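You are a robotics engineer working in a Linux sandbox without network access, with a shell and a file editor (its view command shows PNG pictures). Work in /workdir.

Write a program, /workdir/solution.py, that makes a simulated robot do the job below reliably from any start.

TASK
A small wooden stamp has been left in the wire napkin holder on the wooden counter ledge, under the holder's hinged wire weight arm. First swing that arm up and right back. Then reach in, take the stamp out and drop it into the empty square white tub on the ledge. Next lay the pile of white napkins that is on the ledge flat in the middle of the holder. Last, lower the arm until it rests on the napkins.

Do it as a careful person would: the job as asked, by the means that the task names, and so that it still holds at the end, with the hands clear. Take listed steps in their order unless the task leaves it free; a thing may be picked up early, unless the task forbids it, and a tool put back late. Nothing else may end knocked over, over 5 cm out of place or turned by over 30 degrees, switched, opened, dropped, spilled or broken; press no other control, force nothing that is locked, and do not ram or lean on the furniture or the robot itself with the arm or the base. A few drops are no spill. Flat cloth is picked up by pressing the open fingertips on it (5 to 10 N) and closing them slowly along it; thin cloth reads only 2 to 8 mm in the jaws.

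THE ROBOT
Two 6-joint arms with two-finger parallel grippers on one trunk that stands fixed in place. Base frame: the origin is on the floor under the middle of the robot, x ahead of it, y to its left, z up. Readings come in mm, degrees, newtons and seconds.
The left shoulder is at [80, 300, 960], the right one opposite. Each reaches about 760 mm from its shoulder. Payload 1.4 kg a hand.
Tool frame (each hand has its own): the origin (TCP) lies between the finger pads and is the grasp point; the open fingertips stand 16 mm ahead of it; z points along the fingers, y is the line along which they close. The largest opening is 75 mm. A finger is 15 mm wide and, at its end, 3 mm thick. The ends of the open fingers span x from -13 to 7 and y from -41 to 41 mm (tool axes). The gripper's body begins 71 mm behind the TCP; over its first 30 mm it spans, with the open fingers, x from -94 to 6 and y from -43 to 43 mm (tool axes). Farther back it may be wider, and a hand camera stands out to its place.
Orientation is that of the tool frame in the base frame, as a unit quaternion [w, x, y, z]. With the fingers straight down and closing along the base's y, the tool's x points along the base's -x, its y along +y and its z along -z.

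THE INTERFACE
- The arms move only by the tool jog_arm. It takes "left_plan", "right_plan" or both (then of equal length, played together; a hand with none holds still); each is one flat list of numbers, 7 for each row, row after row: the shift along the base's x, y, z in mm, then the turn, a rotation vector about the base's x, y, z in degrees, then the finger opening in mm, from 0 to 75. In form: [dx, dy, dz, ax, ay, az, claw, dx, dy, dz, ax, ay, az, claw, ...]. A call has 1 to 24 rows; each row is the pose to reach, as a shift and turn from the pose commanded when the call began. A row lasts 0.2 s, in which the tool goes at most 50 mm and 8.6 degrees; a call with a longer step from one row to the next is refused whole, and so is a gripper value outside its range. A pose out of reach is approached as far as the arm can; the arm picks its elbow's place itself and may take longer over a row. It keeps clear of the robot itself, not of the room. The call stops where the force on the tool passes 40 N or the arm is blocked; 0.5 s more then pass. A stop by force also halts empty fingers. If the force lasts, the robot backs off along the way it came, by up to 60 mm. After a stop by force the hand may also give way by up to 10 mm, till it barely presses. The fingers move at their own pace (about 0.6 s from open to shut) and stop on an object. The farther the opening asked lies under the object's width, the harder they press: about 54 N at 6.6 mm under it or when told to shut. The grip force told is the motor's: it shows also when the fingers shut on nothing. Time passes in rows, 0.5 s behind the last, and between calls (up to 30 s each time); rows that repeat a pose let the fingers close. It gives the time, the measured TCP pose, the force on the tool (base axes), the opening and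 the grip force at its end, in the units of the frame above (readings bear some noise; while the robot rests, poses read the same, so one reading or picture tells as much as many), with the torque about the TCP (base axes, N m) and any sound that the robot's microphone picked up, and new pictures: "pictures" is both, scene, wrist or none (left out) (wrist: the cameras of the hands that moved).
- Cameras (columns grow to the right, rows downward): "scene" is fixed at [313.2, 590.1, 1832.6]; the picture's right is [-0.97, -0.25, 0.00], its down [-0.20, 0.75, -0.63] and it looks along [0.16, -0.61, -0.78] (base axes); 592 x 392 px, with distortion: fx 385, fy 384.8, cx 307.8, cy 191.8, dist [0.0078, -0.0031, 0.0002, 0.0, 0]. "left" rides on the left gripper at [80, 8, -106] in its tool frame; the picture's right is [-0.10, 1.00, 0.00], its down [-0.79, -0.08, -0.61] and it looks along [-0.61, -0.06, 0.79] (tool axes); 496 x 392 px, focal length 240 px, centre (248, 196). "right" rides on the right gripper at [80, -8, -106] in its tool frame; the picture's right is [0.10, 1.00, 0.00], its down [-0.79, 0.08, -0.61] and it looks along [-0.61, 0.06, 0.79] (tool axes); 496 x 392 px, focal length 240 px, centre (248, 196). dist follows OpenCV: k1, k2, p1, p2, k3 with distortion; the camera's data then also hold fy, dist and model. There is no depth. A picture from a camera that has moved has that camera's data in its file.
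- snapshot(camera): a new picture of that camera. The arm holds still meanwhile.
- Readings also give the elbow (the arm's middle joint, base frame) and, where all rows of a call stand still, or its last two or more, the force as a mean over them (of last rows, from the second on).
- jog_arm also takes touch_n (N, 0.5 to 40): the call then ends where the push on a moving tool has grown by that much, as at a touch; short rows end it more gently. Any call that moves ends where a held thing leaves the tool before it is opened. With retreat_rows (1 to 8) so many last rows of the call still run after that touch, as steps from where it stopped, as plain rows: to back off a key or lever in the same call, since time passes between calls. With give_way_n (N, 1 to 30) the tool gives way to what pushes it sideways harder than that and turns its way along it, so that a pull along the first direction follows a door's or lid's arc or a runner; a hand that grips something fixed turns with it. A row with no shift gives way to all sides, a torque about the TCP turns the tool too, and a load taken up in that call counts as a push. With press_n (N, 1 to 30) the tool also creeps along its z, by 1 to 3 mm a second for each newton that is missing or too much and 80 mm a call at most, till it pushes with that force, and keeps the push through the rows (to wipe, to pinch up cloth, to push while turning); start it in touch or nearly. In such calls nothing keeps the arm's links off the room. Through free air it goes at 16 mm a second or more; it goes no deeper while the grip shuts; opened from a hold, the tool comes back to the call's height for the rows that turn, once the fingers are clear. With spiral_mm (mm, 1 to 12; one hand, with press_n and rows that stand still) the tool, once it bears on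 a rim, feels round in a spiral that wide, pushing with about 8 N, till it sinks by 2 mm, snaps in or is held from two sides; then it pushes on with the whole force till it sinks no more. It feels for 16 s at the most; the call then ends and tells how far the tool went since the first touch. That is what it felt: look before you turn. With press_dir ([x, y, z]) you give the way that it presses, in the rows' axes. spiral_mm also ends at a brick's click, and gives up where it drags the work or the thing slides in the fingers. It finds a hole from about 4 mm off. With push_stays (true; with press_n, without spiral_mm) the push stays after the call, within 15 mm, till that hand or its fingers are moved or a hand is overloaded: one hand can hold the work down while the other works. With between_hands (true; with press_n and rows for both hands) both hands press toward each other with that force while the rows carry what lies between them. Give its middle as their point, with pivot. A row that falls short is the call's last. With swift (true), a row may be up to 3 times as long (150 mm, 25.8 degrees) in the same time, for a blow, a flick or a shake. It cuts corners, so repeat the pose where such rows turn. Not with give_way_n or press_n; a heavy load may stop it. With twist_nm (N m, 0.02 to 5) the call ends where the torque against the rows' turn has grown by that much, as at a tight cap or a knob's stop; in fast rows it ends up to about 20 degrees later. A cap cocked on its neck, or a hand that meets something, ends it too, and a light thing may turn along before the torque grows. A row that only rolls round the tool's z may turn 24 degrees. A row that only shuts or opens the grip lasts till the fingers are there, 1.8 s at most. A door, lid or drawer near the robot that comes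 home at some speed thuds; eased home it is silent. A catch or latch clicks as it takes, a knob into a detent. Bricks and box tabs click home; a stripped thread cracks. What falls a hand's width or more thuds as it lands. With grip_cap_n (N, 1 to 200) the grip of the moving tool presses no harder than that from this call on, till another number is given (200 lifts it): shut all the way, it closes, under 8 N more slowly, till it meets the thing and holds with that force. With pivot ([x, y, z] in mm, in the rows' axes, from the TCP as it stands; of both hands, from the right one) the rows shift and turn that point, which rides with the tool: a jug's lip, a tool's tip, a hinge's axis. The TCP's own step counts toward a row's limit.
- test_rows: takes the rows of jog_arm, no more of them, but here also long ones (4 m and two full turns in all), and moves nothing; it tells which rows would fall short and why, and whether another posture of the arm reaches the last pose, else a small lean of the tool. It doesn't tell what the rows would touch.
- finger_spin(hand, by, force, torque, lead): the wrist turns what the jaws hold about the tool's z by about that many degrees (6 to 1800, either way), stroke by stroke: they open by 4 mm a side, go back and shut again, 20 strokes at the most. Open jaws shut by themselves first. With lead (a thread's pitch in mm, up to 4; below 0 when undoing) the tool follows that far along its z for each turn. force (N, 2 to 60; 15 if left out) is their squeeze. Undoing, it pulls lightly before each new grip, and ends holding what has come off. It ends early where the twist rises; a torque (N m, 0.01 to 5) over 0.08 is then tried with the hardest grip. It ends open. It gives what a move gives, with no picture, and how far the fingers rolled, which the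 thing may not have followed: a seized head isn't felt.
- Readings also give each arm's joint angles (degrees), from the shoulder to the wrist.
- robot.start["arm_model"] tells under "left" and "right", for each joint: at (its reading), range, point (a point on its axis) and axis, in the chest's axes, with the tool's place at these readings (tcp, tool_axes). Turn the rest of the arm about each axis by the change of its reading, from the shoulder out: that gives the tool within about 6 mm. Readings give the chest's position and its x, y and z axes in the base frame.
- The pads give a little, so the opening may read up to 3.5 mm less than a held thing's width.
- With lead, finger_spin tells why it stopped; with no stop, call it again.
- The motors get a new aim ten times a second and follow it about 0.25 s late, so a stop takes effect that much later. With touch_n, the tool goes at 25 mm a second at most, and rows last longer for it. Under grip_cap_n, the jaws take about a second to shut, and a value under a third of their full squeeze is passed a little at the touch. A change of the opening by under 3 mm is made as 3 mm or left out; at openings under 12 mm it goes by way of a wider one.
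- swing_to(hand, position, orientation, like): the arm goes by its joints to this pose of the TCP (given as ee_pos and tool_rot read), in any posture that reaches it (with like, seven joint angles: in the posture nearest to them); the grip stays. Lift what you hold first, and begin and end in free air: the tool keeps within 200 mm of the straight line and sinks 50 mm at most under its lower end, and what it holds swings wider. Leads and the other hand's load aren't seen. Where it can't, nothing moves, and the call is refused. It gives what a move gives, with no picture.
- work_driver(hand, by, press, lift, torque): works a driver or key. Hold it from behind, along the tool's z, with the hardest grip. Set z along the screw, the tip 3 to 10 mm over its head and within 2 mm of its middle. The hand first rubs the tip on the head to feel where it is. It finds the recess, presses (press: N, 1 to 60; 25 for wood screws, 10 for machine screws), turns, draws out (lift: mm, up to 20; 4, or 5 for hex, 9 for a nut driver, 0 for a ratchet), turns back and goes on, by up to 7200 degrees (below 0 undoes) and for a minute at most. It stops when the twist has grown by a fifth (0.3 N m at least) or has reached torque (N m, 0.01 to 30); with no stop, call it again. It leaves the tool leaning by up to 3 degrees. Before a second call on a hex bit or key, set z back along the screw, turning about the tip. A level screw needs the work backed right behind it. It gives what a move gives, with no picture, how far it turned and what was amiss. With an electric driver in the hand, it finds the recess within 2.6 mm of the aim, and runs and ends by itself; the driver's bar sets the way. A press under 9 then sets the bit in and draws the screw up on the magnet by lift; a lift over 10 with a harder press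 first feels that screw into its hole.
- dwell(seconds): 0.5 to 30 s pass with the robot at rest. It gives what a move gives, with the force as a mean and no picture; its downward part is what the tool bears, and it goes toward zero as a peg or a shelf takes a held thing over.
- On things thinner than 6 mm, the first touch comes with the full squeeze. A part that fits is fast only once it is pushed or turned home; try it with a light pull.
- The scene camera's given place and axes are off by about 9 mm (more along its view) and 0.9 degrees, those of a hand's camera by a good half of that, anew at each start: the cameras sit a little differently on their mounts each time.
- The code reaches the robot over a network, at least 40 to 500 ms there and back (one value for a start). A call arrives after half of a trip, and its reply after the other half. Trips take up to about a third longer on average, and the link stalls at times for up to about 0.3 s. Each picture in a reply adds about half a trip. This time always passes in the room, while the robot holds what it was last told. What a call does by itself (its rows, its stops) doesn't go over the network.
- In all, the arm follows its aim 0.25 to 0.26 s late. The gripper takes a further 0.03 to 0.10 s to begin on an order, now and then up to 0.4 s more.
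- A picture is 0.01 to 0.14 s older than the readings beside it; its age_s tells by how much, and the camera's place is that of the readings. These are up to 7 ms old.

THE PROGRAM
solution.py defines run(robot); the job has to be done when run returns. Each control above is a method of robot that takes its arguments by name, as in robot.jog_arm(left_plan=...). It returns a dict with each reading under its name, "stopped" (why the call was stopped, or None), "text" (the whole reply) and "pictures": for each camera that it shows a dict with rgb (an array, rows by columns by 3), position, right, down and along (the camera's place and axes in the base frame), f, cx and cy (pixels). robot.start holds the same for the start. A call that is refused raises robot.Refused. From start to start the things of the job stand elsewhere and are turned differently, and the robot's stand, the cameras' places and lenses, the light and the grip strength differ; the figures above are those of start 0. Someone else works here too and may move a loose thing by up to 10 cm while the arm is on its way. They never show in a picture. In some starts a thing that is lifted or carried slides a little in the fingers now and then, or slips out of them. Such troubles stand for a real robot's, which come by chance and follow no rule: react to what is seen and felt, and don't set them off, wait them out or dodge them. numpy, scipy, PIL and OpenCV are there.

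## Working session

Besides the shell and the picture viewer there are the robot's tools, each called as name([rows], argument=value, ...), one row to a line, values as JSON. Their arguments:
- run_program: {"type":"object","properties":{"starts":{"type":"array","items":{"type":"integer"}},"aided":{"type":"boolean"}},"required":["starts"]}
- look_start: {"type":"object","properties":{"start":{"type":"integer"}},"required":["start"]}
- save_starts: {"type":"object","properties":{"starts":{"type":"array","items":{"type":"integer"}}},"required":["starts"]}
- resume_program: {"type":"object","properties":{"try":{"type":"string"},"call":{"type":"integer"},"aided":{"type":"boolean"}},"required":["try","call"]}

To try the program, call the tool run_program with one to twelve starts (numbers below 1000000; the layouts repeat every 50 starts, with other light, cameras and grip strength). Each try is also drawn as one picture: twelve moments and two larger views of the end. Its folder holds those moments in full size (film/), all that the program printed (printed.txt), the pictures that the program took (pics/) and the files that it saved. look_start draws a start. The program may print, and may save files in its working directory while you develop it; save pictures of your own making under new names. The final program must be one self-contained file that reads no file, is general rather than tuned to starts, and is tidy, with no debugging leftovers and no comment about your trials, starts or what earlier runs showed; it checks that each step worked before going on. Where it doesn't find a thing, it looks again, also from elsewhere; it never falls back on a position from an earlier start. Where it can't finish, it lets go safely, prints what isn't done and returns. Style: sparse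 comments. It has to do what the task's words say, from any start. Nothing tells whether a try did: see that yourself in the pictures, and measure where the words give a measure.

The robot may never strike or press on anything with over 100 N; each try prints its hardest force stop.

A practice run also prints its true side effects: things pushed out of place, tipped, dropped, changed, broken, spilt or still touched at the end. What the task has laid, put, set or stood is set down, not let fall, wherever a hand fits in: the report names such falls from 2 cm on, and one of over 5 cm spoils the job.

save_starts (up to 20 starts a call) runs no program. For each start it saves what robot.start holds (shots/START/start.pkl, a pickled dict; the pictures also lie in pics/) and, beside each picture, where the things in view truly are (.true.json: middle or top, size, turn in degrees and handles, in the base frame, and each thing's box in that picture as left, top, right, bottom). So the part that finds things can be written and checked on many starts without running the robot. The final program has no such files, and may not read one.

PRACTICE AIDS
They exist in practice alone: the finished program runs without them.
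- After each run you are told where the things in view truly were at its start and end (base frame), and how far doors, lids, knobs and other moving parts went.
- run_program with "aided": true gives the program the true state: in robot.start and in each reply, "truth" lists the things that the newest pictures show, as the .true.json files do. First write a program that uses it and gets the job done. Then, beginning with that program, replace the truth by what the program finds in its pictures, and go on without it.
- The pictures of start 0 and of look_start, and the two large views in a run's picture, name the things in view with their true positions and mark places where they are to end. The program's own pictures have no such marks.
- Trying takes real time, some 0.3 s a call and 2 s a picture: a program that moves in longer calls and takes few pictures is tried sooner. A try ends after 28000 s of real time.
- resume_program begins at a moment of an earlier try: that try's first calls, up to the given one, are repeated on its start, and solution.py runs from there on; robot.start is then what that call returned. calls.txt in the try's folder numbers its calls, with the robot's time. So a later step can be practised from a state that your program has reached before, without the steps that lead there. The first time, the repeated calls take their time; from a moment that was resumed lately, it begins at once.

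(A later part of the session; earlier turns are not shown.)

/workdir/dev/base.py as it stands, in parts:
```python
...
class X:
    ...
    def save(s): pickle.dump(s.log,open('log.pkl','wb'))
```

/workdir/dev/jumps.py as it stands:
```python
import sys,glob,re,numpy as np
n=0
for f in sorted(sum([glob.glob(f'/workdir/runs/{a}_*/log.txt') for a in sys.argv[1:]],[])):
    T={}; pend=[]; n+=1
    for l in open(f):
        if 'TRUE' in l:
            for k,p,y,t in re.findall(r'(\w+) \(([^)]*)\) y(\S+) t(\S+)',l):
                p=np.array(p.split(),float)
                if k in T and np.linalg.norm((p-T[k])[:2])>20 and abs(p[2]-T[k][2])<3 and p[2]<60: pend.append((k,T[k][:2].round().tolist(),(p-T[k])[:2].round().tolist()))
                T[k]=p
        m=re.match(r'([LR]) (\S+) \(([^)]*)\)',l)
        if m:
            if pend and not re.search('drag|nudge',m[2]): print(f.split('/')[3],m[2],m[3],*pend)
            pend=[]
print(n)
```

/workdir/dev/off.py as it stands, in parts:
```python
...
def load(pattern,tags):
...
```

run_program(starts=[235,236,237,238,239,240,241,242,243,244,245,246], aided=false)

```text
start 235: the program ran to its end; ended at 280 s after 137 calls; force stops 0; side effects: none; picture: runs/029_start235/film.png
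truly, at the start (base frame, mm): napkin weight arm middle [595.0, -12.0, 1048.0], turned to 32.1 degrees (shut 0.0, open 130.0); loyalty stamp middle [586.0, -22.0, 1012.0], turned -2.0 degrees; plastic tub middle [566.0, -288.0, 1014.0], turned 33.0 degrees; napkin pile middle [561.0, 219.0, 972.0], turned 3.0 degrees; wire napkin holder middle [588.0, -12.0, 1009.0], turned -2.0 degrees; tip tin middle [739.0, 388.0, 932.0], turned -52.0 degrees; vinegar bottle middle [726.0, 150.0, 997.0], turned -57.0 degrees; oil bottle middle [764.0, 236.0, 962.0], turned -2.0 degrees
truly, at the end (base frame, mm): napkin weight arm middle [605.0, -12.0, 1016.0], turned to 5.8 degrees (shut 0.0, open 130.0); loyalty stamp middle [559.0, -289.0, 1002.0], turned 1.0 degrees; plastic tub middle [563.0, -292.0, 1014.0], turned 31.0 degrees; napkin pile middle [598.0, -12.0, 986.0], turned -4.0 degrees; wire napkin holder middle [595.0, -12.0, 1009.0], turned -1.0 degrees
truly, parts that move: napkin weight arm turns from 0 (shut) to 130 (open) degrees: 32.1 at the start, 5.8 to 120.5 on the way, 5.8 at the end
the right hand was stopped (stopped in row 3 (right hand): the held thing left the tool; the commanded pose is now the measured one)
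All done.

start 236: the program ran to its end; ended at 263 s after 132 calls; force stops 0; side effects: none; picture: runs/029_start236/film.png
truly, at the start (base frame, mm): napkin weight arm middle [569.0, -26.0, 1047.0], turned to 32.1 degrees (shut 0.0, open 130.0); loyalty stamp middle [560.0, -36.0, 1011.0], turned -4.0 degrees; plastic tub middle [539.0, -307.0, 1013.0], turned -132.0 degrees; napkin pile middle [536.0, 174.0, 971.0], turned 86.0 degrees; wire napkin holder middle [563.0, -26.0, 1009.0], turned -4.0 degrees; tip tin middle [725.0, 370.0, 931.0], turned -54.0 degrees; vinegar bottle middle [705.0, 132.0, 996.0], turned -59.0 degrees; oil bottle middle [746.0, 217.0, 961.0], turned -4.0 degrees; salmon tin middle [784.0, 96.0, 888.0], turned -70.0 degrees; salmon tin middle [782.0, 96.0, 927.0], turned -28.0 degrees; salmon tin middle [782.0, 96.0, 966.0], turned -26.0 degrees
truly, at the end (base frame, mm): napkin weight arm middle [576.0, -26.0, 1016.0], turned to 5.8 degrees (shut 0.0, open 130.0); loyalty stamp middle [524.0, -309.0, 1001.0], turned 1.0 degrees; plastic tub middle [533.0, -312.0, 1013.0], turned -131.0 degrees; napkin pile middle [574.0, -28.0, 985.0], turned 83.0 degrees; wire napkin holder middle [566.0, -25.0, 1009.0], turned -4.0 degrees; vinegar bottle middle [705.0, 132.0, 996.0], turned -59.0 degrees
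truly, parts that move: napkin weight arm turns from 0 (shut) to 130 (open) degrees: 32.1 at the start, 5.8 to 121.4 on the way, 5.8 at the end
All done.

start 237: the program ran to its end; ended at 292 s after 148 calls; force stops 0; side effects: none; picture: runs/029_start237/film.png
truly, at the start (base frame, mm): napkin weight arm middle [547.0, 36.0, 1047.0], turned to 32.1 degrees (shut 0.0, open 130.0); loyalty stamp middle [538.0, 27.0, 1011.0], turned -2.0 degrees; plastic tub middle [506.0, -257.0, 1013.0], turned 118.0 degrees; napkin pile middle [546.0, 349.0, 971.0], turned -149.0 degrees; wire napkin holder middle [541.0, 36.0, 1008.0], turned -2.0 degrees; vinegar bottle middle [679.0, 199.0, 996.0], turned -57.0 degrees; tip tin middle [691.0, 437.0, 931.0], turned -52.0 degrees; oil bottle middle [717.0, 285.0, 961.0], turned -2.0 degrees; one-dollar coin middle [535.0, -719.0, 965.0], turned 88.0 degrees; fifty-cent coin middle [494.0, -762.0, 964.0], turned -38.0 degrees
truly, at the end (base frame, mm): napkin weight arm middle [559.0, 35.0, 1015.0], turned to 5.8 degrees (shut 0.0, open 130.0); loyalty stamp middle [489.0, -259.0, 1001.0], turned 5.0 degrees; plastic tub middle [505.0, -255.0, 1013.0], turned 117.0 degrees; napkin pile middle [547.0, 35.0, 985.0], turned 175.0 degrees; wire napkin holder middle [549.0, 35.0, 1008.0], turned -2.0 degrees; vinegar bottle middle [679.0, 199.0, 996.0], turned -57.0 degrees; oil bottle middle [717.0, 285.0, 961.0], turned -2.0 degrees; tip tin middle [691.0, 437.0, 931.0], turned -52.0 degrees; salmon tin middle [758.0, 165.0, 1121.0], turned -9.0 degrees
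truly, parts that move: napkin weight arm turns from 0 (shut) to 130 (open) degrees: 32.1 at the start, 5.8 to 119.8 on the way, 5.8 at the end
All done.

start 238: the program ran to its end; ended at 294 s after 143 calls; force stops 0; side effects: none; picture: runs/029_start238/film.png
truly, at the start (base frame, mm): napkin weight arm middle [599.0, 31.0, 1046.0], turned to 32.1 degrees (shut 0.0, open 130.0); loyalty stamp middle [591.0, 20.0, 1010.0], turned 5.0 degrees; plastic tub middle [622.0, -339.0, 1012.0], turned 60.0 degrees; napkin pile middle [539.0, 405.0, 970.0], turned -132.0 degrees; wire napkin holder middle [593.0, 31.0, 1007.0], turned 5.0 degrees; tip tin middle [694.0, 446.0, 929.0], turned -45.0 degrees; vinegar bottle middle [710.0, 208.0, 995.0], turned -50.0 degrees; oil bottle middle [737.0, 298.0, 959.0], turned 5.0 degrees
truly, at the end (base frame, mm): napkin weight arm middle [607.0, 30.0, 1014.0], turned to 5.8 degrees (shut 0.0, open 130.0); loyalty stamp middle [607.0, -345.0, 1000.0], turned 38.0 degrees; plastic tub middle [622.0, -339.0, 1012.0], turned 60.0 degrees; napkin pile middle [598.0, 36.0, 984.0], turned -174.0 degrees; wire napkin holder middle [598.0, 29.0, 1007.0], turned 5.0 degrees; vinegar bottle middle [710.0, 208.0, 995.0], turned -50.0 degrees; tip tin middle [694.0, 446.0, 929.0], turned -45.0 degrees; oil bottle middle [737.0, 298.0, 959.0], turned 5.0 degrees
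truly, parts that move: napkin weight arm turns from 0 (shut) to 130 (open) degrees: 32.1 at the start, 5.8 to 120.7 on the way, 5.8 at the end
All done.

start 239: the program ran to its end; ended at 306 s after 137 calls; force stops 0; side effects: none; picture: runs/029_start239/film.png
truly, at the start (base frame, mm): napkin weight arm middle [571.0, -129.0, 1042.0], turned to 32.1 degrees (shut 0.0, open 130.0); loyalty stamp middle [562.0, -139.0, 1007.0], turned -5.0 degrees; plastic tub middle [515.0, -307.0, 1009.0], turned -7.0 degrees; napkin pile middle [580.0, 210.0, 967.0], turned 96.0 degrees; wire napkin holder middle [565.0, -129.0, 1004.0], turned -5.0 degrees; tip tin middle [737.0, 263.0, 926.0], turned -55.0 degrees; oil bottle middle [754.0, 110.0, 956.0], turned -5.0 degrees; vinegar bottle middle [712.0, 26.0, 992.0], turned -60.0 degrees
truly, at the end (base frame, mm): napkin weight arm middle [582.0, -126.0, 1011.0], turned to 5.8 degrees (shut 0.0, open 130.0); loyalty stamp middle [510.0, -384.0, 997.0], turned 29.0 degrees; plastic tub middle [519.0, -376.0, 1009.0], turned -8.0 degrees; napkin pile middle [571.0, -131.0, 981.0], turned 83.0 degrees; wire napkin holder middle [573.0, -126.0, 1004.0], turned -5.0 degrees
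truly, parts that move: napkin weight arm turns from 0 (shut) to 130 (open) degrees: 32.1 at the start, 5.8 to 121.1 on the way, 5.8 at the end
All done.

start 240: the program ran to its end; ended at 322 s after 139 calls; force stops 0; side effects: none; picture: runs/029_start240/film.png
truly, at the start (base frame, mm): napkin weight arm middle [533.0, 93.0, 1031.0], turned to 32.1 degrees (shut 0.0, open 130.0); loyalty stamp middle [525.0, 82.0, 996.0], turned 5.0 degrees; plastic tub middle [556.0, -136.0, 998.0], turned 42.0 degrees; napkin pile middle [466.0, 416.0, 956.0], turned -158.0 degrees; wire napkin holder middle [526.0, 92.0, 993.0], turned 5.0 degrees; vinegar bottle middle [643.0, 271.0, 981.0], turned -50.0 degrees; oil bottle middle [669.0, 361.0, 945.0], turned 5.0 degrees; tip tin middle [625.0, 508.0, 915.0], turned -45.0 degrees; salmon tin middle [725.0, 247.0, 911.0], turned -19.0 degrees; salmon tin middle [726.0, 247.0, 872.0], turned -61.0 degrees; salmon tin middle [725.0, 247.0, 950.0], turned -17.0 degrees; salmon tin middle [725.0, 247.0, 989.0], turned -26.0 degrees; salmon tin middle [725.0, 247.0, 1028.0], turned -51.0 degrees
truly, at the end (base frame, mm): napkin weight arm middle [542.0, 93.0, 1000.0], turned to 5.8 degrees (shut 0.0, open 130.0); loyalty stamp middle [545.0, -143.0, 986.0], turned 21.0 degrees; plastic tub middle [555.0, -137.0, 998.0], turned 42.0 degrees; napkin pile middle [531.0, 88.0, 970.0], turned -176.0 degrees; wire napkin holder middle [533.0, 92.0, 993.0], turned 6.0 degrees; vinegar bottle middle [643.0, 271.0, 981.0], turned -50.0 degrees; salmon tin middle [725.0, 247.0, 1106.0], turned -2.0 degrees; oil bottle middle [669.0, 361.0, 945.0], turned 5.0 degrees; salmon tin middle [726.0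, 247.0, 1067.0], turned -84.0 degrees; salmon tin middle [725.0, 247.0, 1028.0], turned -51.0 degrees; salmon tin middle [725.0, 247.0, 989.0], turned -26.0 degrees; tip tin middle [625.0, 508.0, 915.0], turned -45.0 degrees; salmon tin middle [725.0, 247.0, 950.0], turned -17.0 degrees
truly, parts that move: napkin weight arm turns from 0 (shut) to 130 (open) degrees: 32.1 at the start, 5.8 to 122.4 on the way, 5.8 at the end
All done.

start 241: the program ran to its end; ended at 307 s after 159 calls; force stops 0; side effects: none; picture: runs/029_start241/film.png
truly, at the start (base frame, mm): napkin weight arm middle [586.0, -44.0, 1038.0], turned to 32.1 degrees (shut 0.0, open 130.0); loyalty stamp middle [578.0, -55.0, 1003.0], turned 4.0 degrees; plastic tub middle [619.0, -275.0, 1005.0], turned -167.0 degrees; napkin pile middle [528.0, 249.0, 963.0], turned 159.0 degrees; wire napkin holder middle [580.0, -45.0, 1000.0], turned 4.0 degrees; tip tin middle [688.0, 369.0, 922.0], turned -46.0 degrees; oil bottle middle [728.0, 221.0, 952.0], turned 4.0 degrees; vinegar bottle middle [700.0, 131.0, 988.0], turned -51.0 degrees
truly, at the end (base frame, mm): napkin weight arm middle [597.0, -40.0, 1007.0], turned to 5.8 degrees (shut 0.0, open 130.0); loyalty stamp middle [610.0, -278.0, 993.0], turned 12.0 degrees; plastic tub middle [619.0, -275.0, 1005.0], turned -167.0 degrees; napkin pile middle [587.0, -37.0, 977.0], turned -175.0 degrees; wire napkin holder middle [587.0, -41.0, 1000.0], turned 4.0 degrees; tip tin middle [688.0, 369.0, 922.0], turned -46.0 degrees; vinegar bottle middle [700.0, 131.0, 988.0], turned -51.0 degrees
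truly, parts that move: napkin weight arm turns from 0 (shut) to 130 (open) degrees: 32.1 at the start, 5.8 to 120.4 on the way, 5.8 at the end
All done.

start 242: the program ran to its end; ended at 304 s after 137 calls; force stops 0; side effects: none; picture: runs/029_start242/film.png
truly, at the start (base frame, mm): napkin weight arm middle [534.0, 60.0, 1029.0], turned to 32.1 degrees (shut 0.0, open 130.0); loyalty stamp middle [526.0, 50.0, 994.0], turned 1.0 degrees; plastic tub middle [544.0, -198.0, 996.0], turned -39.0 degrees; napkin pile middle [513.0, 324.0, 954.0], turned -170.0 degrees; wire napkin holder middle [528.0, 60.0, 991.0], turned 1.0 degrees; vinegar bottle middle [658.0, 229.0, 979.0], turned -54.0 degrees; oil bottle middle [691.0, 317.0, 943.0], turned 1.0 degrees; tip tin middle [659.0, 468.0, 913.0], turned -49.0 degrees; salmon tin middle [738.0, 199.0, 909.0], turned -24.0 degrees; salmon tin middle [738.0, 199.0, 948.0], turned -21.0 degrees
truly, at the end (base frame, mm): napkin weight arm middle [547.0, 59.0, 998.0], turned to 5.8 degrees (shut 0.0, open 130.0); loyalty stamp middle [538.0, -207.0, 984.0], turned -3.0 degrees; plastic tub middle [541.0, -200.0, 996.0], turned -38.0 degrees; napkin pile middle [546.0, 56.0, 968.0], turned 180.0 degrees; wire napkin holder middle [538.0, 59.0, 991.0], turned 1.0 degrees; vinegar bottle middle [658.0, 229.0, 979.0], turned -54.0 degrees; oil bottle middle [691.0, 317.0, 943.0], turned 1.0 degrees; salmon tin middle [738.0, 199.0, 1104.0], turned -6.0 degrees; salmon tin middle [739.0, 199.0, 1065.0], turned -88.0 degrees; salmon tin middle [738.0, 199.0, 1026.0], turned -56.0 degrees; tip tin middle [659.0, 468.0, 913.0], turned -49.0 degrees
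truly, parts that move: napkin weight arm turns from 0 (shut) to 130 (open) degrees: 32.1 at the start, 5.8 to 120.9 on the way, 5.8 at the end
All done.

start 243: the program ran to its end; ended at 316 s after 135 calls; force stops 0; side effects: none; picture: runs/029_start243/film.png
truly, at the start (base frame, mm): napkin weight arm middle [592.0, 2.0, 1043.0], turned to 32.1 degrees (shut 0.0, open 130.0); loyalty stamp middle [584.0, -9.0, 1007.0], turned 7.0 degrees; plastic tub middle [642.0, -261.0, 1009.0], turned 98.0 degrees; napkin pile middle [538.0, 263.0, 967.0], turned -89.0 degrees; wire napkin holder middle [586.0, 2.0, 1005.0], turned 7.0 degrees; tip tin middle [675.0, 420.0, 927.0], turned -43.0 degrees; vinegar bottle middle [698.0, 183.0, 992.0], turned -48.0 degrees; oil bottle middle [723.0, 273.0, 957.0], turned 7.0 degrees
truly, at the end (base frame, mm): napkin weight arm middle [602.0, -2.0, 1012.0], turned to 5.8 degrees (shut 0.0, open 130.0); loyalty stamp middle [641.0, -268.0, 997.0], turned 2.0 degrees; plastic tub middle [641.0, -263.0, 1009.0], turned 99.0 degrees; napkin pile middle [591.0, 0.0, 981.0], turned -87.0 degrees; wire napkin holder middle [592.0, -3.0, 1005.0], turned 5.0 degrees; vinegar bottle middle [698.0, 183.0, 992.0], turned -48.0 degrees; tip tin middle [675.0, 420.0, 927.0], turned -43.0 degrees; oil bottle middle [723.0, 273.0, 957.0], turned 7.0 degrees
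truly, parts that move: napkin weight arm turns from 0 (shut) to 130 (open) degrees: 32.1 at the start, 5.8 to 121.4 on the way, 5.8 at the end
All done.

start 244: the program ran to its end; ended at 283 s after 145 calls; force stops 0; side effects: none; picture: runs/029_start244/film.png
truly, at the start (base frame, mm): napkin weight arm middle [579.0, -32.0, 1029.0], turned to 32.1 degrees (shut 0.0, open 130.0); loyalty stamp middle [569.0, -42.0, 993.0], turned -4.0 degrees; plastic tub middle [557.0, -245.0, 995.0], turned -154.0 degrees; napkin pile middle [587.0, 232.0, 953.0], turned 61.0 degrees; wire napkin holder middle [572.0, -32.0, 991.0], turned -4.0 degrees; tip tin middle [737.0, 363.0, 913.0], turned -54.0 degrees; vinegar bottle middle [716.0, 126.0, 978.0], turned -59.0 degrees; oil bottle middle [757.0, 210.0, 943.0], turned -4.0 degrees; salmon tin middle [793.0, 89.0, 909.0], turned -28.0 degrees; salmon tin middle [794.0, 88.0, 870.0], turned -70.0 degrees
truly, at the end (base frame, mm): napkin weight arm middle [592.0, -34.0, 997.0], turned to 5.8 degrees (shut 0.0, open 130.0); loyalty stamp middle [542.0, -253.0, 983.0], turned 15.0 degrees; plastic tub middle [558.0, -245.0, 995.0], turned -154.0 degrees; napkin pile middle [581.0, -34.0, 967.0], turned 84.0 degrees; wire napkin holder middle [583.0, -33.0, 991.0], turned -4.0 degrees
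truly, parts that move: napkin weight arm turns from 0 (shut) to 130 (open) degrees: 32.1 at the start, 5.8 to 121.3 on the way, 5.8 at the end
All done.

start 245: the program ran to its end; ended at 291 s after 134 calls; force stops 0; side effects: none; picture: runs/029_start245/film.png
truly, at the start (base frame, mm): napkin weight arm middle [610.0, 73.0, 1031.0], turned to 32.1 degrees (shut 0.0, open 130.0); loyalty stamp middle [602.0, 63.0, 996.0], turned 5.0 degrees; plastic tub middle [624.0, -189.0, 998.0], turned 153.0 degrees; napkin pile middle [554.0, 317.0, 956.0], turned -172.0 degrees; wire napkin holder middle [603.0, 73.0, 993.0], turned 5.0 degrees; vinegar bottle middle [719.0, 251.0, 981.0], turned -50.0 degrees; tip tin middle [702.0, 489.0, 915.0], turned -45.0 degrees; oil bottle middle [746.0, 341.0, 945.0], turned 5.0 degrees
truly, at the end (base frame, mm): napkin weight arm middle [618.0, 73.0, 1000.0], turned to 5.8 degrees (shut 0.0, open 130.0); plastic tub middle [619.0, -190.0, 998.0], turned 153.0 degrees; napkin pile middle [608.0, 71.0, 970.0], turned -176.0 degrees; wire napkin holder middle [608.0, 72.0, 993.0], turned 5.0 degrees; vinegar bottle middle [719.0, 251.0, 981.0], turned -50.0 degrees
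truly, parts that move: napkin weight arm turns from 0 (shut) to 130 (open) degrees: 32.1 at the start, 5.8 to 121 on the way, 5.8 at the end
All done.

start 246: the program ran to its end; ended at 304 s after 142 calls; force stops 0; side effects: none; picture: runs/029_start246/film.png
truly, at the start (base frame, mm): napkin weight arm middle [607.0, 6.0, 1038.0], turned to 32.1 degrees (shut 0.0, open 130.0); loyalty stamp middle [598.0, -3.0, 1003.0], turned -3.0 degrees; plastic tub middle [596.0, -318.0, 1005.0], turned 3.0 degrees; napkin pile middle [583.0, 383.0, 963.0], turned 113.0 degrees; wire napkin holder middle [601.0, 6.0, 1000.0], turned -3.0 degrees; tip tin middle [757.0, 405.0, 922.0], turned -53.0 degrees; vinegar bottle middle [741.0, 167.0, 988.0], turned -58.0 degrees; oil bottle middle [780.0, 252.0, 952.0], turned -3.0 degrees
truly, at the end (base frame, mm): napkin weight arm middle [619.0, 0.0, 1007.0], turned to 5.8 degrees (shut 0.0, open 130.0); loyalty stamp middle [579.0, -326.0, 993.0], turned 20.0 degrees; plastic tub middle [596.0, -318.0, 1005.0], turned 3.0 degrees; napkin pile middle [606.0, 3.0, 977.0], turned 85.0 degrees; wire napkin holder middle [609.0, 1.0, 1000.0], turned -3.0 degrees
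truly, parts that move: napkin weight arm turns from 0 (shut) to 130 (open) degrees: 32.1 at the start, 5.7 to 119.2 on the way, 5.8 at the end
All done.
```

```bash
cd /workdir && for s in 235 239; do ls runs/029_start$s/pics/*_right.png | xargs -n1 basename | sed 's/_right.png//' | tr '\n' ' '; echo; done; sed -n 45,80p runs/029_start235/calls.txt | cut -c1-110 | tr '\n' ';'
```

```text
000 008 012 014 017 030 046 050 052 055 066 068 076 122 125 127 130 133 165 168 
000 008 013 017 020 022 035 051 055 057 060 070 078 122 125 127 130 133 166 169 
45 88.8 s jog_arm;46 90.3 s jog_arm;47 92.8 s jog_arm;48 95.7 s jog_arm;49 98.5 s jog_arm;50 98.6 s snapshot;51 102.5 s jog_arm;52 102.6 s snapshot;53 108.4 s jog_arm;54 109.2 s jog_arm;55 111.7 s jog_arm;56 114.6 s jog_arm;57 119.5 s jog_arm;58 119.6 s snapshot;59 125.6 s jog_arm;60 128.0 s jog_arm;61 128.4 s snapshot;62 131.7 s jog_arm;63 131.8 s snapshot;64 135.7 s jog_arm;65 137.3 s jog_arm;66 138.9 s jog_arm;67 140.8 s jog_arm;68 140.9 s snapshot;69 144.8 s jog_arm;70 145.6 s jog_arm;71 148.0 s jog_arm;72 149.8 s jog_arm;73 149.9 s snapshot;74 155.7 s jog_arm;75 155.8 s snapshot;76 159.5 s jog_arm;77 159.6 s snapshot;78 162.8 s jog_arm;79 165.4 s jog_arm;80 168.4 s jog_arm;
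```

View /workdir/runs/029_start235/film.png

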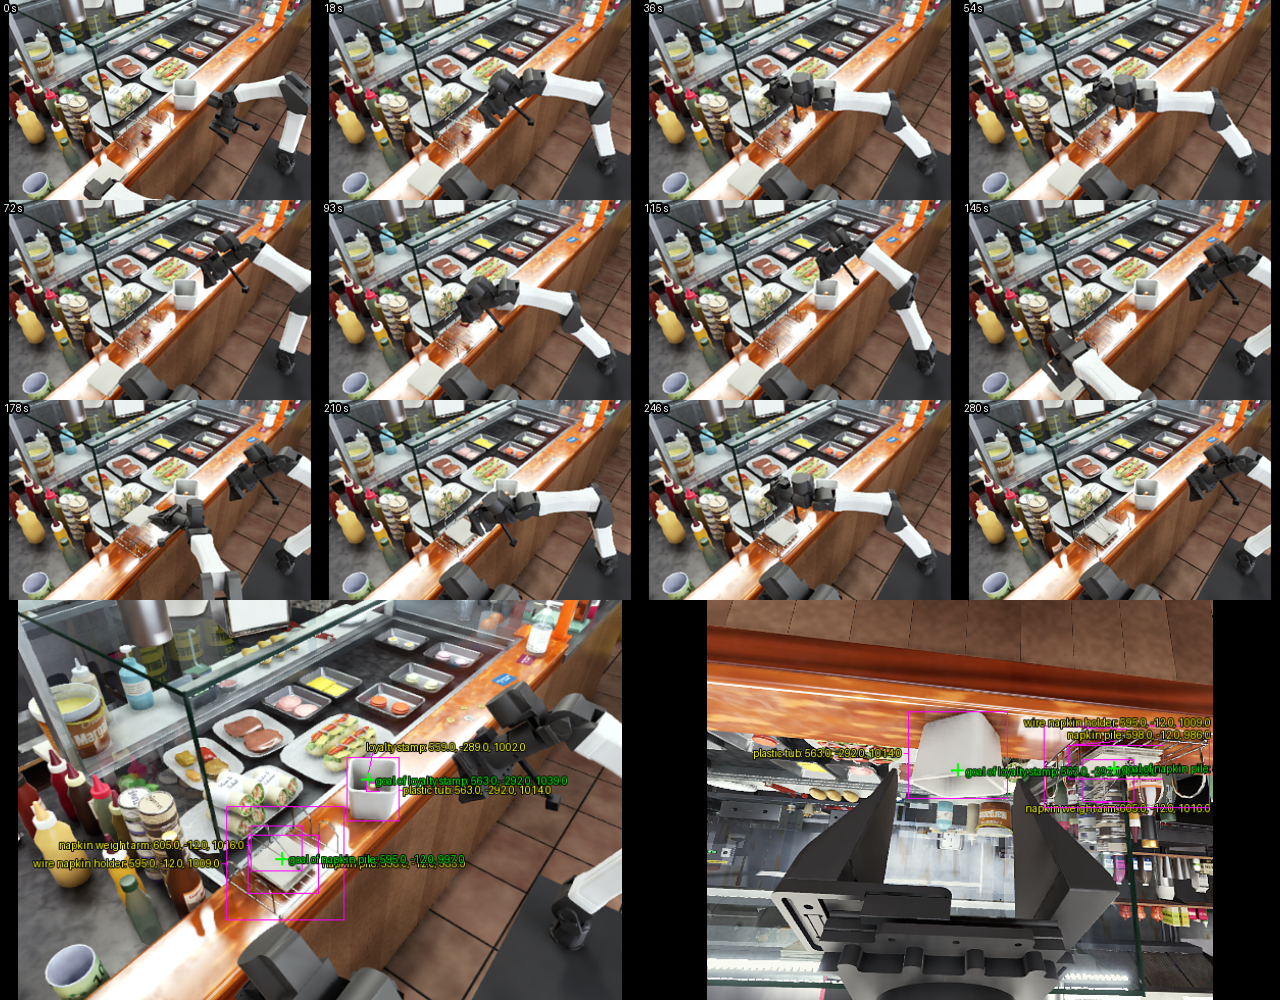

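```bash
cd /workdir && python - <<'E'
from PIL import Image, ImageDraw
fs=[('029_start235','055'),('029_start235','066'),('029_start235','076'),('029_start239','013'),('029_start239','055'),('029_start239','078')]
o=Image.new('RGB',(496*3,392*2))
for k,(d,n) in enumerate(fs):
    i=Image.open(f'runs/{d}/pics/{n}_right.png').convert('RGB').rotate(180); ImageDraw.Draw(i).text((5,5),d+' '+n,fill=(255,255,0)); o.paste(i,(496*(k%3),392*(k//3)))
o.save('/tmp/mo.png')
E
```

```text
(no output)
```

View /tmp/mo.png

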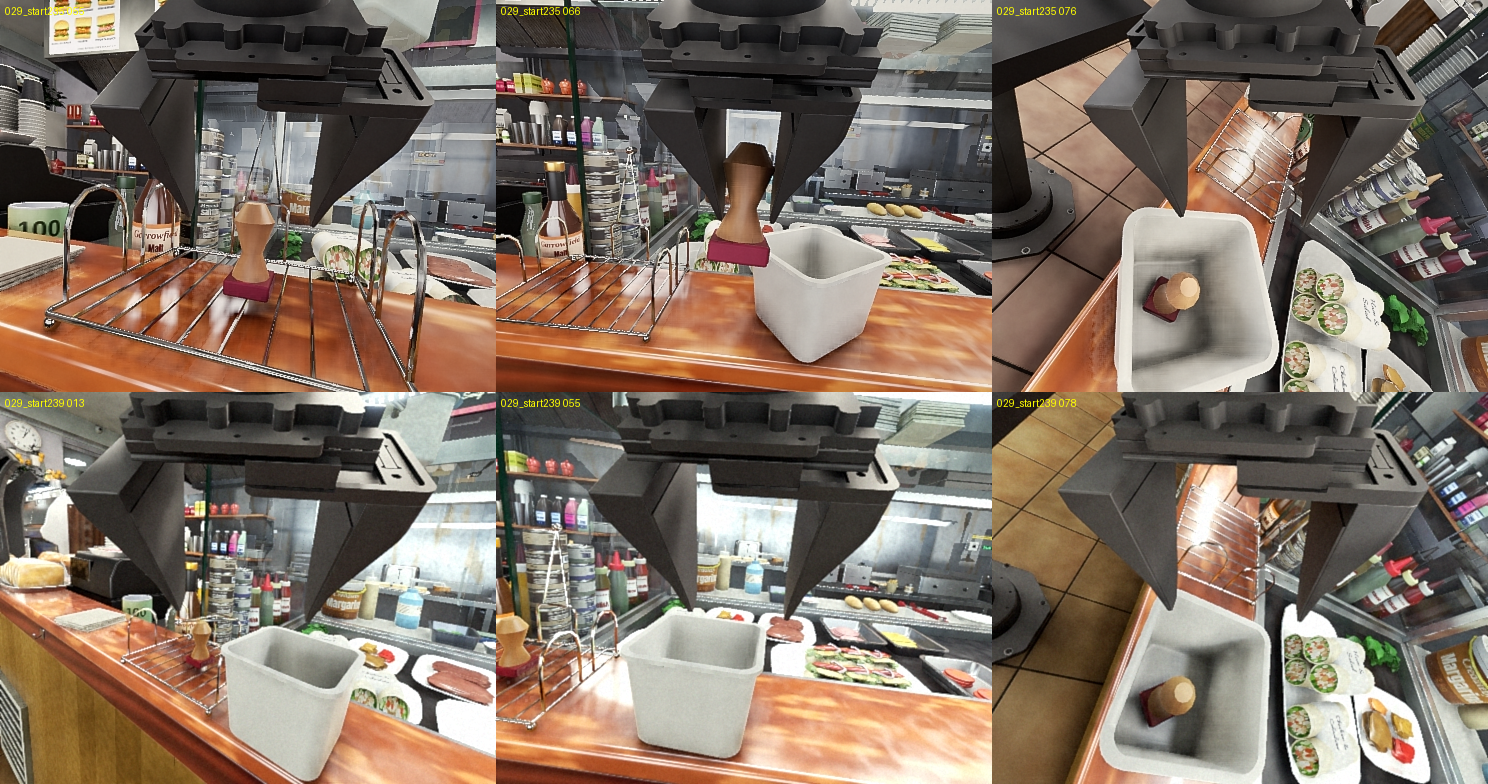

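run_program(starts=[247,248,249,250,251,252,253,254,255,256,257,258], aided=false)

```text
start 247: the program ran to its end; ended at 321 s after 147 calls; force stops 0; side effects: none; picture: runs/030_start247/film.png
truly, at the start (base frame, mm): napkin weight arm middle [524.0, 87.0, 1046.0], turned to 32.1 degrees (shut 0.0, open 130.0); loyalty stamp middle [516.0, 76.0, 1011.0], turned 4.0 degrees; plastic tub middle [554.0, -176.0, 1013.0], turned 84.0 degrees; napkin pile middle [519.0, 348.0, 971.0], turned -172.0 degrees; wire napkin holder middle [517.0, 87.0, 1008.0], turned 4.0 degrees; vinegar bottle middle [639.0, 262.0, 996.0], turned -51.0 degrees; oil bottle middle [668.0, 351.0, 960.0], turned 4.0 degrees; tip tin middle [629.0, 500.0, 930.0], turned -46.0 degrees; salmon tin middle [721.0, 235.0, 887.0], turned -62.0 degrees; salmon tin middle [720.0, 235.0, 926.0], turned -21.0 degrees; salmon tin middle [720.0, 235.0, 965.0], turned -18.0 degrees; salmon tin middle [721.0, 235.0, 1004.0], turned -28.0 degrees; salmon tin middle [720.0, 235.0, 1043.0], turned -53.0 degrees
truly, at the end (base frame, mm): napkin weight arm middle [533.0, 85.0, 1015.0], turned to 5.8 degrees (shut 0.0, open 130.0); loyalty stamp middle [545.0, -184.0, 1001.0], turned -2.0 degrees; plastic tub middle [553.0, -178.0, 1013.0], turned 86.0 degrees; napkin pile middle [522.0, 82.0, 985.0], turned -176.0 degrees; wire napkin holder middle [524.0, 85.0, 1008.0], turned 4.0 degrees; vinegar bottle middle [639.0, 262.0, 996.0], turned -51.0 degrees; oil bottle middle [668.0, 351.0, 960.0], turned 4.0 degrees; salmon tin middle [721.0, 235.0, 1121.0], turned -3.0 degrees; salmon tin middle [722.0, 235.0, 1082.0], turned -86.0 degrees; salmon tin middle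 [720.0, 235.0, 1043.0], turned -53.0 degrees; salmon tin middle [721.0, 235.0, 1004.0], turned -28.0 degrees; tip tin middle [629.0, 500.0, 930.0], turned -46.0 degrees; salmon tin middle [720.0, 235.0, 965.0], turned -18.0 degrees; salmon tin middle [720.0, 235.0, 926.0], turned -21.0 degrees
truly, parts that move: napkin weight arm turns from 0 (shut) to 130 (open) degrees: 32.1 at the start, 5.8 to 121.5 on the way, 5.8 at the end
All done.

start 248: the program ran to its end; ended at 303 s after 141 calls; force stops 0; side effects: none; picture: runs/030_start248/film.png
truly, at the start (base frame, mm): napkin weight arm middle [534.0, 14.0, 1037.0], turned to 32.1 degrees (shut 0.0, open 130.0); loyalty stamp middle [525.0, 4.0, 1002.0], turned 2.0 degrees; plastic tub middle [522.0, -330.0, 1004.0], turned -64.0 degrees; napkin pile middle [507.0, 203.0, 962.0], turned -146.0 degrees; wire napkin holder middle [528.0, 14.0, 999.0], turned 2.0 degrees; tip tin middle [651.0, 423.0, 921.0], turned -48.0 degrees; vinegar bottle middle [654.0, 185.0, 987.0], turned -53.0 degrees
truly, at the end (base frame, mm): napkin weight arm middle [546.0, 11.0, 1006.0], turned to 5.8 degrees (shut 0.0, open 130.0); loyalty stamp middle [508.0, -336.0, 992.0], turned 21.0 degrees; plastic tub middle [522.0, -329.0, 1004.0], turned -64.0 degrees; napkin pile middle [543.0, 10.0, 976.0], turned 180.0 degrees; wire napkin holder middle [536.0, 11.0, 999.0], turned 2.0 degrees; vinegar bottle middle [654.0, 185.0, 987.0], turned -53.0 degrees; oil bottle middle [686.0, 273.0, 951.0], turned 2.0 degrees; tip tin middle [651.0, 423.0, 921.0], turned -48.0 degrees; salmon tin middle [735.0, 156.0, 1112.0], turned -5.0 degrees; salmon tin middle [736.0, 156.0, 1073.0], turned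 -87.0 degrees; salmon tin middle [735.0, 156.0, 1034.0], turned -55.0 degrees
truly, parts that move: napkin weight arm turns from 0 (shut) to 130 (open) degrees: 32.1 at the start, 5.8 to 120.8 on the way, 5.8 at the end
All done.

start 249: the program ran to its end; ended at 366 s after 150 calls; force stops 0; side effects: none; picture: runs/030_start249/film.png
truly, at the start (base frame, mm): napkin weight arm middle [578.0, 38.0, 1037.0], turned to 32.1 degrees (shut 0.0, open 130.0); loyalty stamp middle [569.0, 28.0, 1001.0], turned -2.0 degrees; plastic tub middle [571.0, -143.0, 1003.0], turned -80.0 degrees; napkin pile middle [575.0, 266.0, 961.0], turned 109.0 degrees; wire napkin holder middle [572.0, 38.0, 998.0], turned -2.0 degrees; vinegar bottle middle [709.0, 201.0, 986.0], turned -57.0 degrees; tip tin middle [721.0, 439.0, 921.0], turned -52.0 degrees; oil bottle middle [746.0, 287.0, 951.0], turned -2.0 degrees
truly, at the end (base frame, mm): napkin weight arm middle [591.0, 34.0, 1005.0], turned to 5.8 degrees (shut 0.0, open 130.0); loyalty stamp middle [559.0, -145.0, 991.0], turned 15.0 degrees; plastic tub middle [571.0, -143.0, 1003.0], turned -80.0 degrees; napkin pile middle [583.0, 36.0, 975.0], turned 85.0 degrees; wire napkin holder middle [581.0, 34.0, 998.0], turned -2.0 degrees; vinegar bottle middle [709.0, 201.0, 986.0], turned -57.0 degrees
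truly, parts that move: napkin weight arm turns from 0 (shut) to 130 (open) degrees: 32.1 at the start, 5.8 to 120.4 on the way, 5.8 at the end
All done.

start 250: the program ran to its end; ended at 312 s after 144 calls; force stops 0; side effects: none; picture: runs/030_start250/film.png
truly, at the start (base frame, mm): napkin weight arm middle [543.0, -18.0, 1040.0], turned to 32.1 degrees (shut 0.0, open 130.0); loyalty stamp middle [535.0, -28.0, 1004.0], turned 1.0 degrees; plastic tub middle [525.0, -200.0, 1006.0], turned 83.0 degrees; napkin pile middle [526.0, 330.0, 964.0], turned 50.0 degrees; wire napkin holder middle [537.0, -18.0, 1001.0], turned 1.0 degrees; tip tin middle [669.0, 389.0, 924.0], turned -49.0 degrees; vinegar bottle middle [667.0, 151.0, 989.0], turned -54.0 degrees; oil bottle middle [701.0, 238.0, 954.0], turned 1.0 degrees
truly, at the end (base frame, mm): napkin weight arm middle [553.0, -15.0, 1008.0], turned to 5.8 degrees (shut 0.0, open 130.0); loyalty stamp middle [509.0, -205.0, 994.0], turned 2.0 degrees; plastic tub middle [525.0, -202.0, 1006.0], turned 83.0 degrees; napkin pile middle [536.0, -15.0, 978.0], turned 89.0 degrees; wire napkin holder middle [543.0, -15.0, 1001.0], turned 0.0 degrees; vinegar bottle middle [667.0, 151.0, 989.0], turned -54.0 degrees; tip tin middle [669.0, 389.0, 924.0], turned -49.0 degrees; oil bottle middle [701.0, 238.0, 954.0], turned 1.0 degrees
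truly, parts that move: napkin weight arm turns from 0 (shut) to 130 (open) degrees: 32.1 at the start, 5.8 to 120.6 on the way, 5.8 at the end
All done.

start 251: the program ran to its end; ended at 286 s after 142 calls; force stops 0; side effects: none; picture: runs/030_start251/film.png
truly, at the start (base frame, mm): napkin weight arm middle [598.0, 106.0, 1030.0], turned to 32.1 degrees (shut 0.0, open 130.0); loyalty stamp middle [590.0, 95.0, 994.0], turned 6.0 degrees; plastic tub middle [619.0, -88.0, 996.0], turned -57.0 degrees; napkin pile middle [524.0, 392.0, 954.0], turned 84.0 degrees; wire napkin holder middle [592.0, 106.0, 991.0], turned 6.0 degrees; vinegar bottle middle [706.0, 285.0, 979.0], turned -49.0 degrees; oil bottle middle [732.0, 375.0, 943.0], turned 6.0 degrees; tip tin middle [687.0, 522.0, 913.0], turned -44.0 degrees
truly, at the end (base frame, mm): napkin weight arm middle [606.0, 106.0, 998.0], turned to 5.8 degrees (shut 0.0, open 130.0); plastic tub middle [622.0, -118.0, 996.0], turned -57.0 degrees; napkin pile middle [601.0, 105.0, 968.0], turned 94.0 degrees; wire napkin holder middle [596.0, 105.0, 991.0], turned 6.0 degrees; vinegar bottle middle [706.0, 285.0, 979.0], turned -49.0 degrees
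truly, parts that move: napkin weight arm turns from 0 (shut) to 130 (open) degrees: 32.1 at the start, 5.8 to 121.6 on the way, 5.8 at the end
All done.

start 252: the program ran to its end; ended at 290 s after 143 calls; force stops 0; side effects: none; picture: runs/030_start252/film.png
truly, at the start (base frame, mm): napkin weight arm middle [559.0, -1.0, 1032.0], turned to 32.1 degrees (shut 0.0, open 130.0); loyalty stamp middle [550.0, -11.0, 996.0], turned 0.0 degrees; plastic tub middle [555.0, -256.0, 998.0], turned 127.0 degrees; napkin pile middle [542.0, 295.0, 956.0], turned 66.0 degrees; wire napkin holder middle [552.0, -1.0, 994.0], turned 0.0 degrees; tip tin middle [688.0, 404.0, 916.0], turned -50.0 degrees; vinegar bottle middle [684.0, 166.0, 981.0], turned -55.0 degrees; oil bottle middle [719.0, 253.0, 946.0], turned 0.0 degrees
truly, at the end (base frame, mm): napkin weight arm middle [568.0, -4.0, 1000.0], turned to 5.8 degrees (shut 0.0, open 130.0); loyalty stamp middle [544.0, -259.0, 986.0], turned -1.0 degrees; plastic tub middle [554.0, -253.0, 998.0], turned 126.0 degrees; napkin pile middle [558.0, -3.0, 970.0], turned 89.0 degrees; wire napkin holder middle [559.0, -4.0, 994.0], turned 0.0 degrees; vinegar bottle middle [684.0, 166.0, 981.0], turned -55.0 degrees; tip tin middle [688.0, 404.0, 916.0], turned -50.0 degrees; oil bottle middle [719.0, 253.0, 946.0], turned 0.0 degrees
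truly, parts that move: napkin weight arm turns from 0 (shut) to 130 (open) degrees: 32.1 at the start, 5.8 to 121.2 on the way, 5.8 at the end
All done.

start 253: the program ran to its end; ended at 305 s after 143 calls; force stops 0; side effects: none; picture: runs/030_start253/film.png
truly, at the start (base frame, mm): napkin weight arm middle [563.0, -4.0, 1044.0], turned to 32.1 degrees (shut 0.0, open 130.0); loyalty stamp middle [555.0, -14.0, 1008.0], turned 3.0 degrees; plastic tub middle [594.0, -188.0, 1010.0], turned 0.0 degrees; napkin pile middle [526.0, 207.0, 968.0], turned 136.0 degrees; wire napkin holder middle [557.0, -4.0, 1006.0], turned 3.0 degrees; tip tin middle [674.0, 407.0, 928.0], turned -47.0 degrees; vinegar bottle middle [681.0, 169.0, 993.0], turned -52.0 degrees; oil bottle middle [712.0, 258.0, 958.0], turned 3.0 degrees
truly, at the end (base frame, mm): napkin weight arm middle [577.0, -2.0, 1012.0], turned to 5.8 degrees (shut 0.0, open 130.0); loyalty stamp middle [587.0, -193.0, 998.0], turned -3.0 degrees; plastic tub middle [592.0, -188.0, 1010.0], turned 0.0 degrees; napkin pile middle [572.0, -3.0, 982.0], turned 90.0 degrees; wire napkin holder middle [568.0, -3.0, 1006.0], turned 2.0 degrees; vinegar bottle middle [681.0, 169.0, 993.0], turned -52.0 degrees; tip tin middle [674.0, 407.0, 928.0], turned -47.0 degrees; oil bottle middle [712.0, 258.0, 958.0], turned 3.0 degrees
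truly, parts that move: napkin weight arm turns from 0 (shut) to 130 (open) degrees: 32.1 at the start, 5.8 to 120.3 on the way, 5.8 at the end
All done.

start 254: the program ran to its end; ended at 324 s after 140 calls; force stops 0; side effects: none; picture: runs/030_start254/film.png
truly, at the start (base frame, mm): napkin weight arm middle [600.0, -9.0, 1045.0], turned to 32.1 degrees (shut 0.0, open 130.0); loyalty stamp middle [591.0, -18.0, 1010.0], turned -6.0 degrees; plastic tub middle [544.0, -250.0, 1012.0], turned -122.0 degrees; napkin pile middle [608.0, 310.0, 970.0], turned 135.0 degrees; wire napkin holder middle [594.0, -8.0, 1007.0], turned -6.0 degrees; tip tin middle [770.0, 381.0, 929.0], turned -56.0 degrees; vinegar bottle middle [742.0, 145.0, 995.0], turned -61.0 degrees; oil bottle middle [785.0, 228.0, 959.0], turned -6.0 degrees
truly, at the end (base frame, mm): napkin weight arm middle [611.0, -9.0, 1014.0], turned to 5.8 degrees (shut 0.0, open 130.0); loyalty stamp middle [543.0, -256.0, 1000.0], turned -4.0 degrees; plastic tub middle [540.0, -253.0, 1012.0], turned -120.0 degrees; napkin pile middle [604.0, -12.0, 984.0], turned 173.0 degrees; wire napkin holder middle [601.0, -8.0, 1007.0], turned -5.0 degrees
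truly, parts that move: napkin weight arm turns from 0 (shut) to 130 (open) degrees: 32.1 at the start, 5.8 to 120.5 on the way, 5.8 at the end
All done.

start 255: the program ran to its end; ended at 311 s after 153 calls; force stops 0; side effects: none; picture: runs/030_start255/film.png
truly, at the start (base frame, mm): napkin weight arm middle [536.0, 44.0, 1048.0], turned to 32.1 degrees (shut 0.0, open 130.0); loyalty stamp middle [529.0, 33.0, 1012.0], turned 6.0 degrees; plastic tub middle [571.0, -239.0, 1014.0], turned 26.0 degrees; napkin pile middle [491.0, 290.0, 972.0], turned -122.0 degrees; wire napkin holder middle [530.0, 43.0, 1009.0], turned 6.0 degrees; vinegar bottle middle [643.0, 224.0, 997.0], turned -49.0 degrees; tip tin middle [621.0, 461.0, 931.0], turned -44.0 degrees; oil bottle middle [668.0, 314.0, 961.0], turned 6.0 degrees; salmon tin middle [727.0, 201.0, 888.0], turned -60.0 degrees; salmon tin middle [726.0, 201.0, 927.0], turned -18.0 degrees; salmon tin middle [726.0, 201.0, 966.0], turned -16.0 degrees; salmon tin middle [726.0, 201.0, 1005.0], turned -25.0 degrees
truly, at the end (base frame, mm): napkin weight arm middle [546.0, 43.0, 1016.0], turned to 5.8 degrees (shut 0.0, open 130.0); loyalty stamp middle [557.0, -248.0, 1002.0], turned 23.0 degrees; plastic tub middle [571.0, -239.0, 1014.0], turned 26.0 degrees; napkin pile middle [536.0, 47.0, 986.0], turned -84.0 degrees; wire napkin holder middle [537.0, 42.0, 1009.0], turned 6.0 degrees; vinegar bottle middle [643.0, 224.0, 997.0], turned -49.0 degrees; oil bottle middle [668.0, 314.0, 961.0], turned 6.0 degrees; tip tin middle [621.0, 461.0, 931.0], turned -44.0 degrees; salmon tin middle [726.0, 201.0, 1122.0], turned -1.0 degrees; salmon tin middle [727.0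, 201.0, 1083.0], turned -83.0 degrees; salmon tin middle [726.0, 201.0, 1044.0], turned -50.0 degrees; salmon tin middle [726.0, 201.0, 1005.0], turned -25.0 degrees; salmon tin middle [726.0, 201.0, 966.0], turned -16.0 degrees
truly, parts that move: napkin weight arm turns from 0 (shut) to 130 (open) degrees: 32.1 at the start, 5.8 to 121.1 on the way, 5.8 at the end
All done.

start 256: the program ran to its end; ended at 319 s after 147 calls; force stops 0; side effects: none; picture: runs/030_start256/film.png
truly, at the start (base frame, mm): napkin weight arm middle [530.0, 28.0, 1031.0], turned to 32.1 degrees (shut 0.0, open 130.0); loyalty stamp middle [522.0, 18.0, 995.0], turned 1.0 degrees; plastic tub middle [521.0, -282.0, 997.0], turned -50.0 degrees; napkin pile middle [497.0, 341.0, 955.0], turned -125.0 degrees; wire napkin holder middle [524.0, 28.0, 992.0], turned 1.0 degrees; vinegar bottle middle [654.0, 197.0, 980.0], turned -54.0 degrees; tip tin middle [655.0, 435.0, 915.0], turned -49.0 degrees; oil bottle middle [688.0, 284.0, 945.0], turned 1.0 degrees
truly, at the end (base frame, mm): napkin weight arm middle [537.0, 28.0, 999.0], turned to 5.8 degrees (shut 0.0, open 130.0); loyalty stamp middle [509.0, -283.0, 985.0], turned -6.0 degrees; plastic tub middle [518.0, -280.0, 997.0], turned -51.0 degrees; napkin pile middle [537.0, 27.0, 969.0], turned -92.0 degrees; wire napkin holder middle [528.0, 28.0, 992.0], turned 0.0 degrees; vinegar bottle middle [654.0, 197.0, 980.0], turned -54.0 degrees; oil bottle middle [688.0, 284.0, 945.0], turned 1.0 degrees; tip tin middle [655.0, 435.0, 915.0], turned -49.0 degrees; salmon tin middle [735.0, 166.0, 1106.0], turned -6.0 degrees; salmon tin middle [736.0, 166.0, 1067.0], turned -88.0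 degrees; salmon tin middle [734.0, 166.0, 1028.0], turned -56.0 degrees
truly, parts that move: napkin weight arm turns from 0 (shut) to 130 (open) degrees: 32.1 at the start, 5.8 to 122.1 on the way, 5.8 at the end
All done.

start 257: the program ran to its end; ended at 291 s after 149 calls; force stops 0; side effects: none; picture: runs/030_start257/film.png
truly, at the start (base frame, mm): napkin weight arm middle [596.0, -22.0, 1034.0], turned to 32.1 degrees (shut 0.0, open 130.0); loyalty stamp middle [587.0, -32.0, 999.0], turned -5.0 degrees; plastic tub middle [557.0, -282.0, 1001.0], turned 95.0 degrees; napkin pile middle [619.0, 269.0, 959.0], turned -163.0 degrees; wire napkin holder middle [590.0, -22.0, 996.0], turned -5.0 degrees; tip tin middle [765.0, 368.0, 918.0], turned -55.0 degrees; vinegar bottle middle [738.0, 132.0, 984.0], turned -60.0 degrees; oil bottle middle [781.0, 215.0, 948.0], turned -5.0 degrees
truly, at the end (base frame, mm): napkin weight arm middle [606.0, -20.0, 1003.0], turned to 5.8 degrees (shut 0.0, open 130.0); plastic tub middle [556.0, -281.0, 1001.0], turned 95.0 degrees; napkin pile middle [599.0, -20.0, 973.0], turned 175.0 degrees; wire napkin holder middle [597.0, -19.0, 996.0], turned -5.0 degrees
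truly, parts that move: napkin weight arm turns from 0 (shut) to 130 (open) degrees: 32.1 at the start, 5.8 to 122.1 on the way, 5.8 at the end
All done.

start 258: the program ran to its end; ended at 284 s after 139 calls; force stops 0; side effects: none; picture: runs/030_start258/film.png
truly, at the start (base frame, mm): napkin weight arm middle [594.0, 69.0, 1039.0], turned to 32.1 degrees (shut 0.0, open 130.0); loyalty stamp middle [587.0, 58.0, 1004.0], turned 6.0 degrees; plastic tub middle [642.0, -153.0, 1006.0], turned -3.0 degrees; napkin pile middle [543.0, 435.0, 964.0], turned -99.0 degrees; wire napkin holder middle [588.0, 69.0, 1001.0], turned 6.0 degrees; vinegar bottle middle [702.0, 249.0, 989.0], turned -49.0 degrees; tip tin middle [681.0, 486.0, 923.0], turned -44.0 degrees; oil bottle middle [727.0, 339.0, 953.0], turned 6.0 degrees
truly, at the end (base frame, mm): napkin weight arm middle [606.0, 69.0, 1008.0], turned to 5.8 degrees (shut 0.0, open 130.0); plastic tub middle [637.0, -158.0, 1006.0], turned -3.0 degrees; napkin pile middle [597.0, 67.0, 978.0], turned -85.0 degrees; wire napkin holder middle [597.0, 68.0, 1001.0], turned 6.0 degrees; vinegar bottle middle [702.0, 249.0, 989.0], turned -49.0 degrees; oil bottle middle [727.0, 339.0, 953.0], turned 6.0 degrees
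truly, parts that move: napkin weight arm turns from 0 (shut) to 130 (open) degrees: 32.1 at the start, 5.8 to 120.8 on the way, 5.8 at the end
All done.
```

```bash
cd /workdir && python dev/jumps.py 2>&1 | tail -40 | cut -c1-170; for r in 027_start224 029_start245 030_start251 030_start257 030_start258; do ls runs/$r/pics/*_right.png | xargs -n1 basename | sed 's/_right.png//' | tr '\n' ' '; echo; done
python - <<'E'
from PIL import Image, ImageDraw
import glob,json
def tubpic(d):
    for f in sorted(glob.glob(f'runs/{d}/pics/*_right.json'))[1:]:
        j=json.load(open(f))
        if abs(j['right'][1])<0.45: return f.split('/')[-1][:3]
n=[f.split('/')[-1][:3] for f in sorted(glob.glob('runs/030_start251/pics/*_right.png'))]
fs=[('030_start251',k) for k in n[-5:]]+[(d,tubpic(d)) for d in('027_start224','029_start245','030_start257','030_start258')]
o=Image.new('RGB',(496*3,392*3))
for k,(d,n) in enumerate(fs):
    i=Image.open(f'runs/{d}/pics/{n}_right.png').convert('RGB').rotate(180); ImageDraw.Draw(i).text((5,380),d+' '+n,fill=(255,255,0)); o.paste(i,(496*(k%3),392*(k//3)))
o.resize((1240,980)).save('/tmp/mo.png')
E
```

```text
0
000 008 013 055 058 060 073 081 
000 008 013 055 058 060 070 078 
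000 008 013 057 060 062 072 074 082 
000 008 012 014 017 032 048 052 054 057 071 079 135 137 139 142 145 179 181 
000 008 013 055 057 060 070 078 
```

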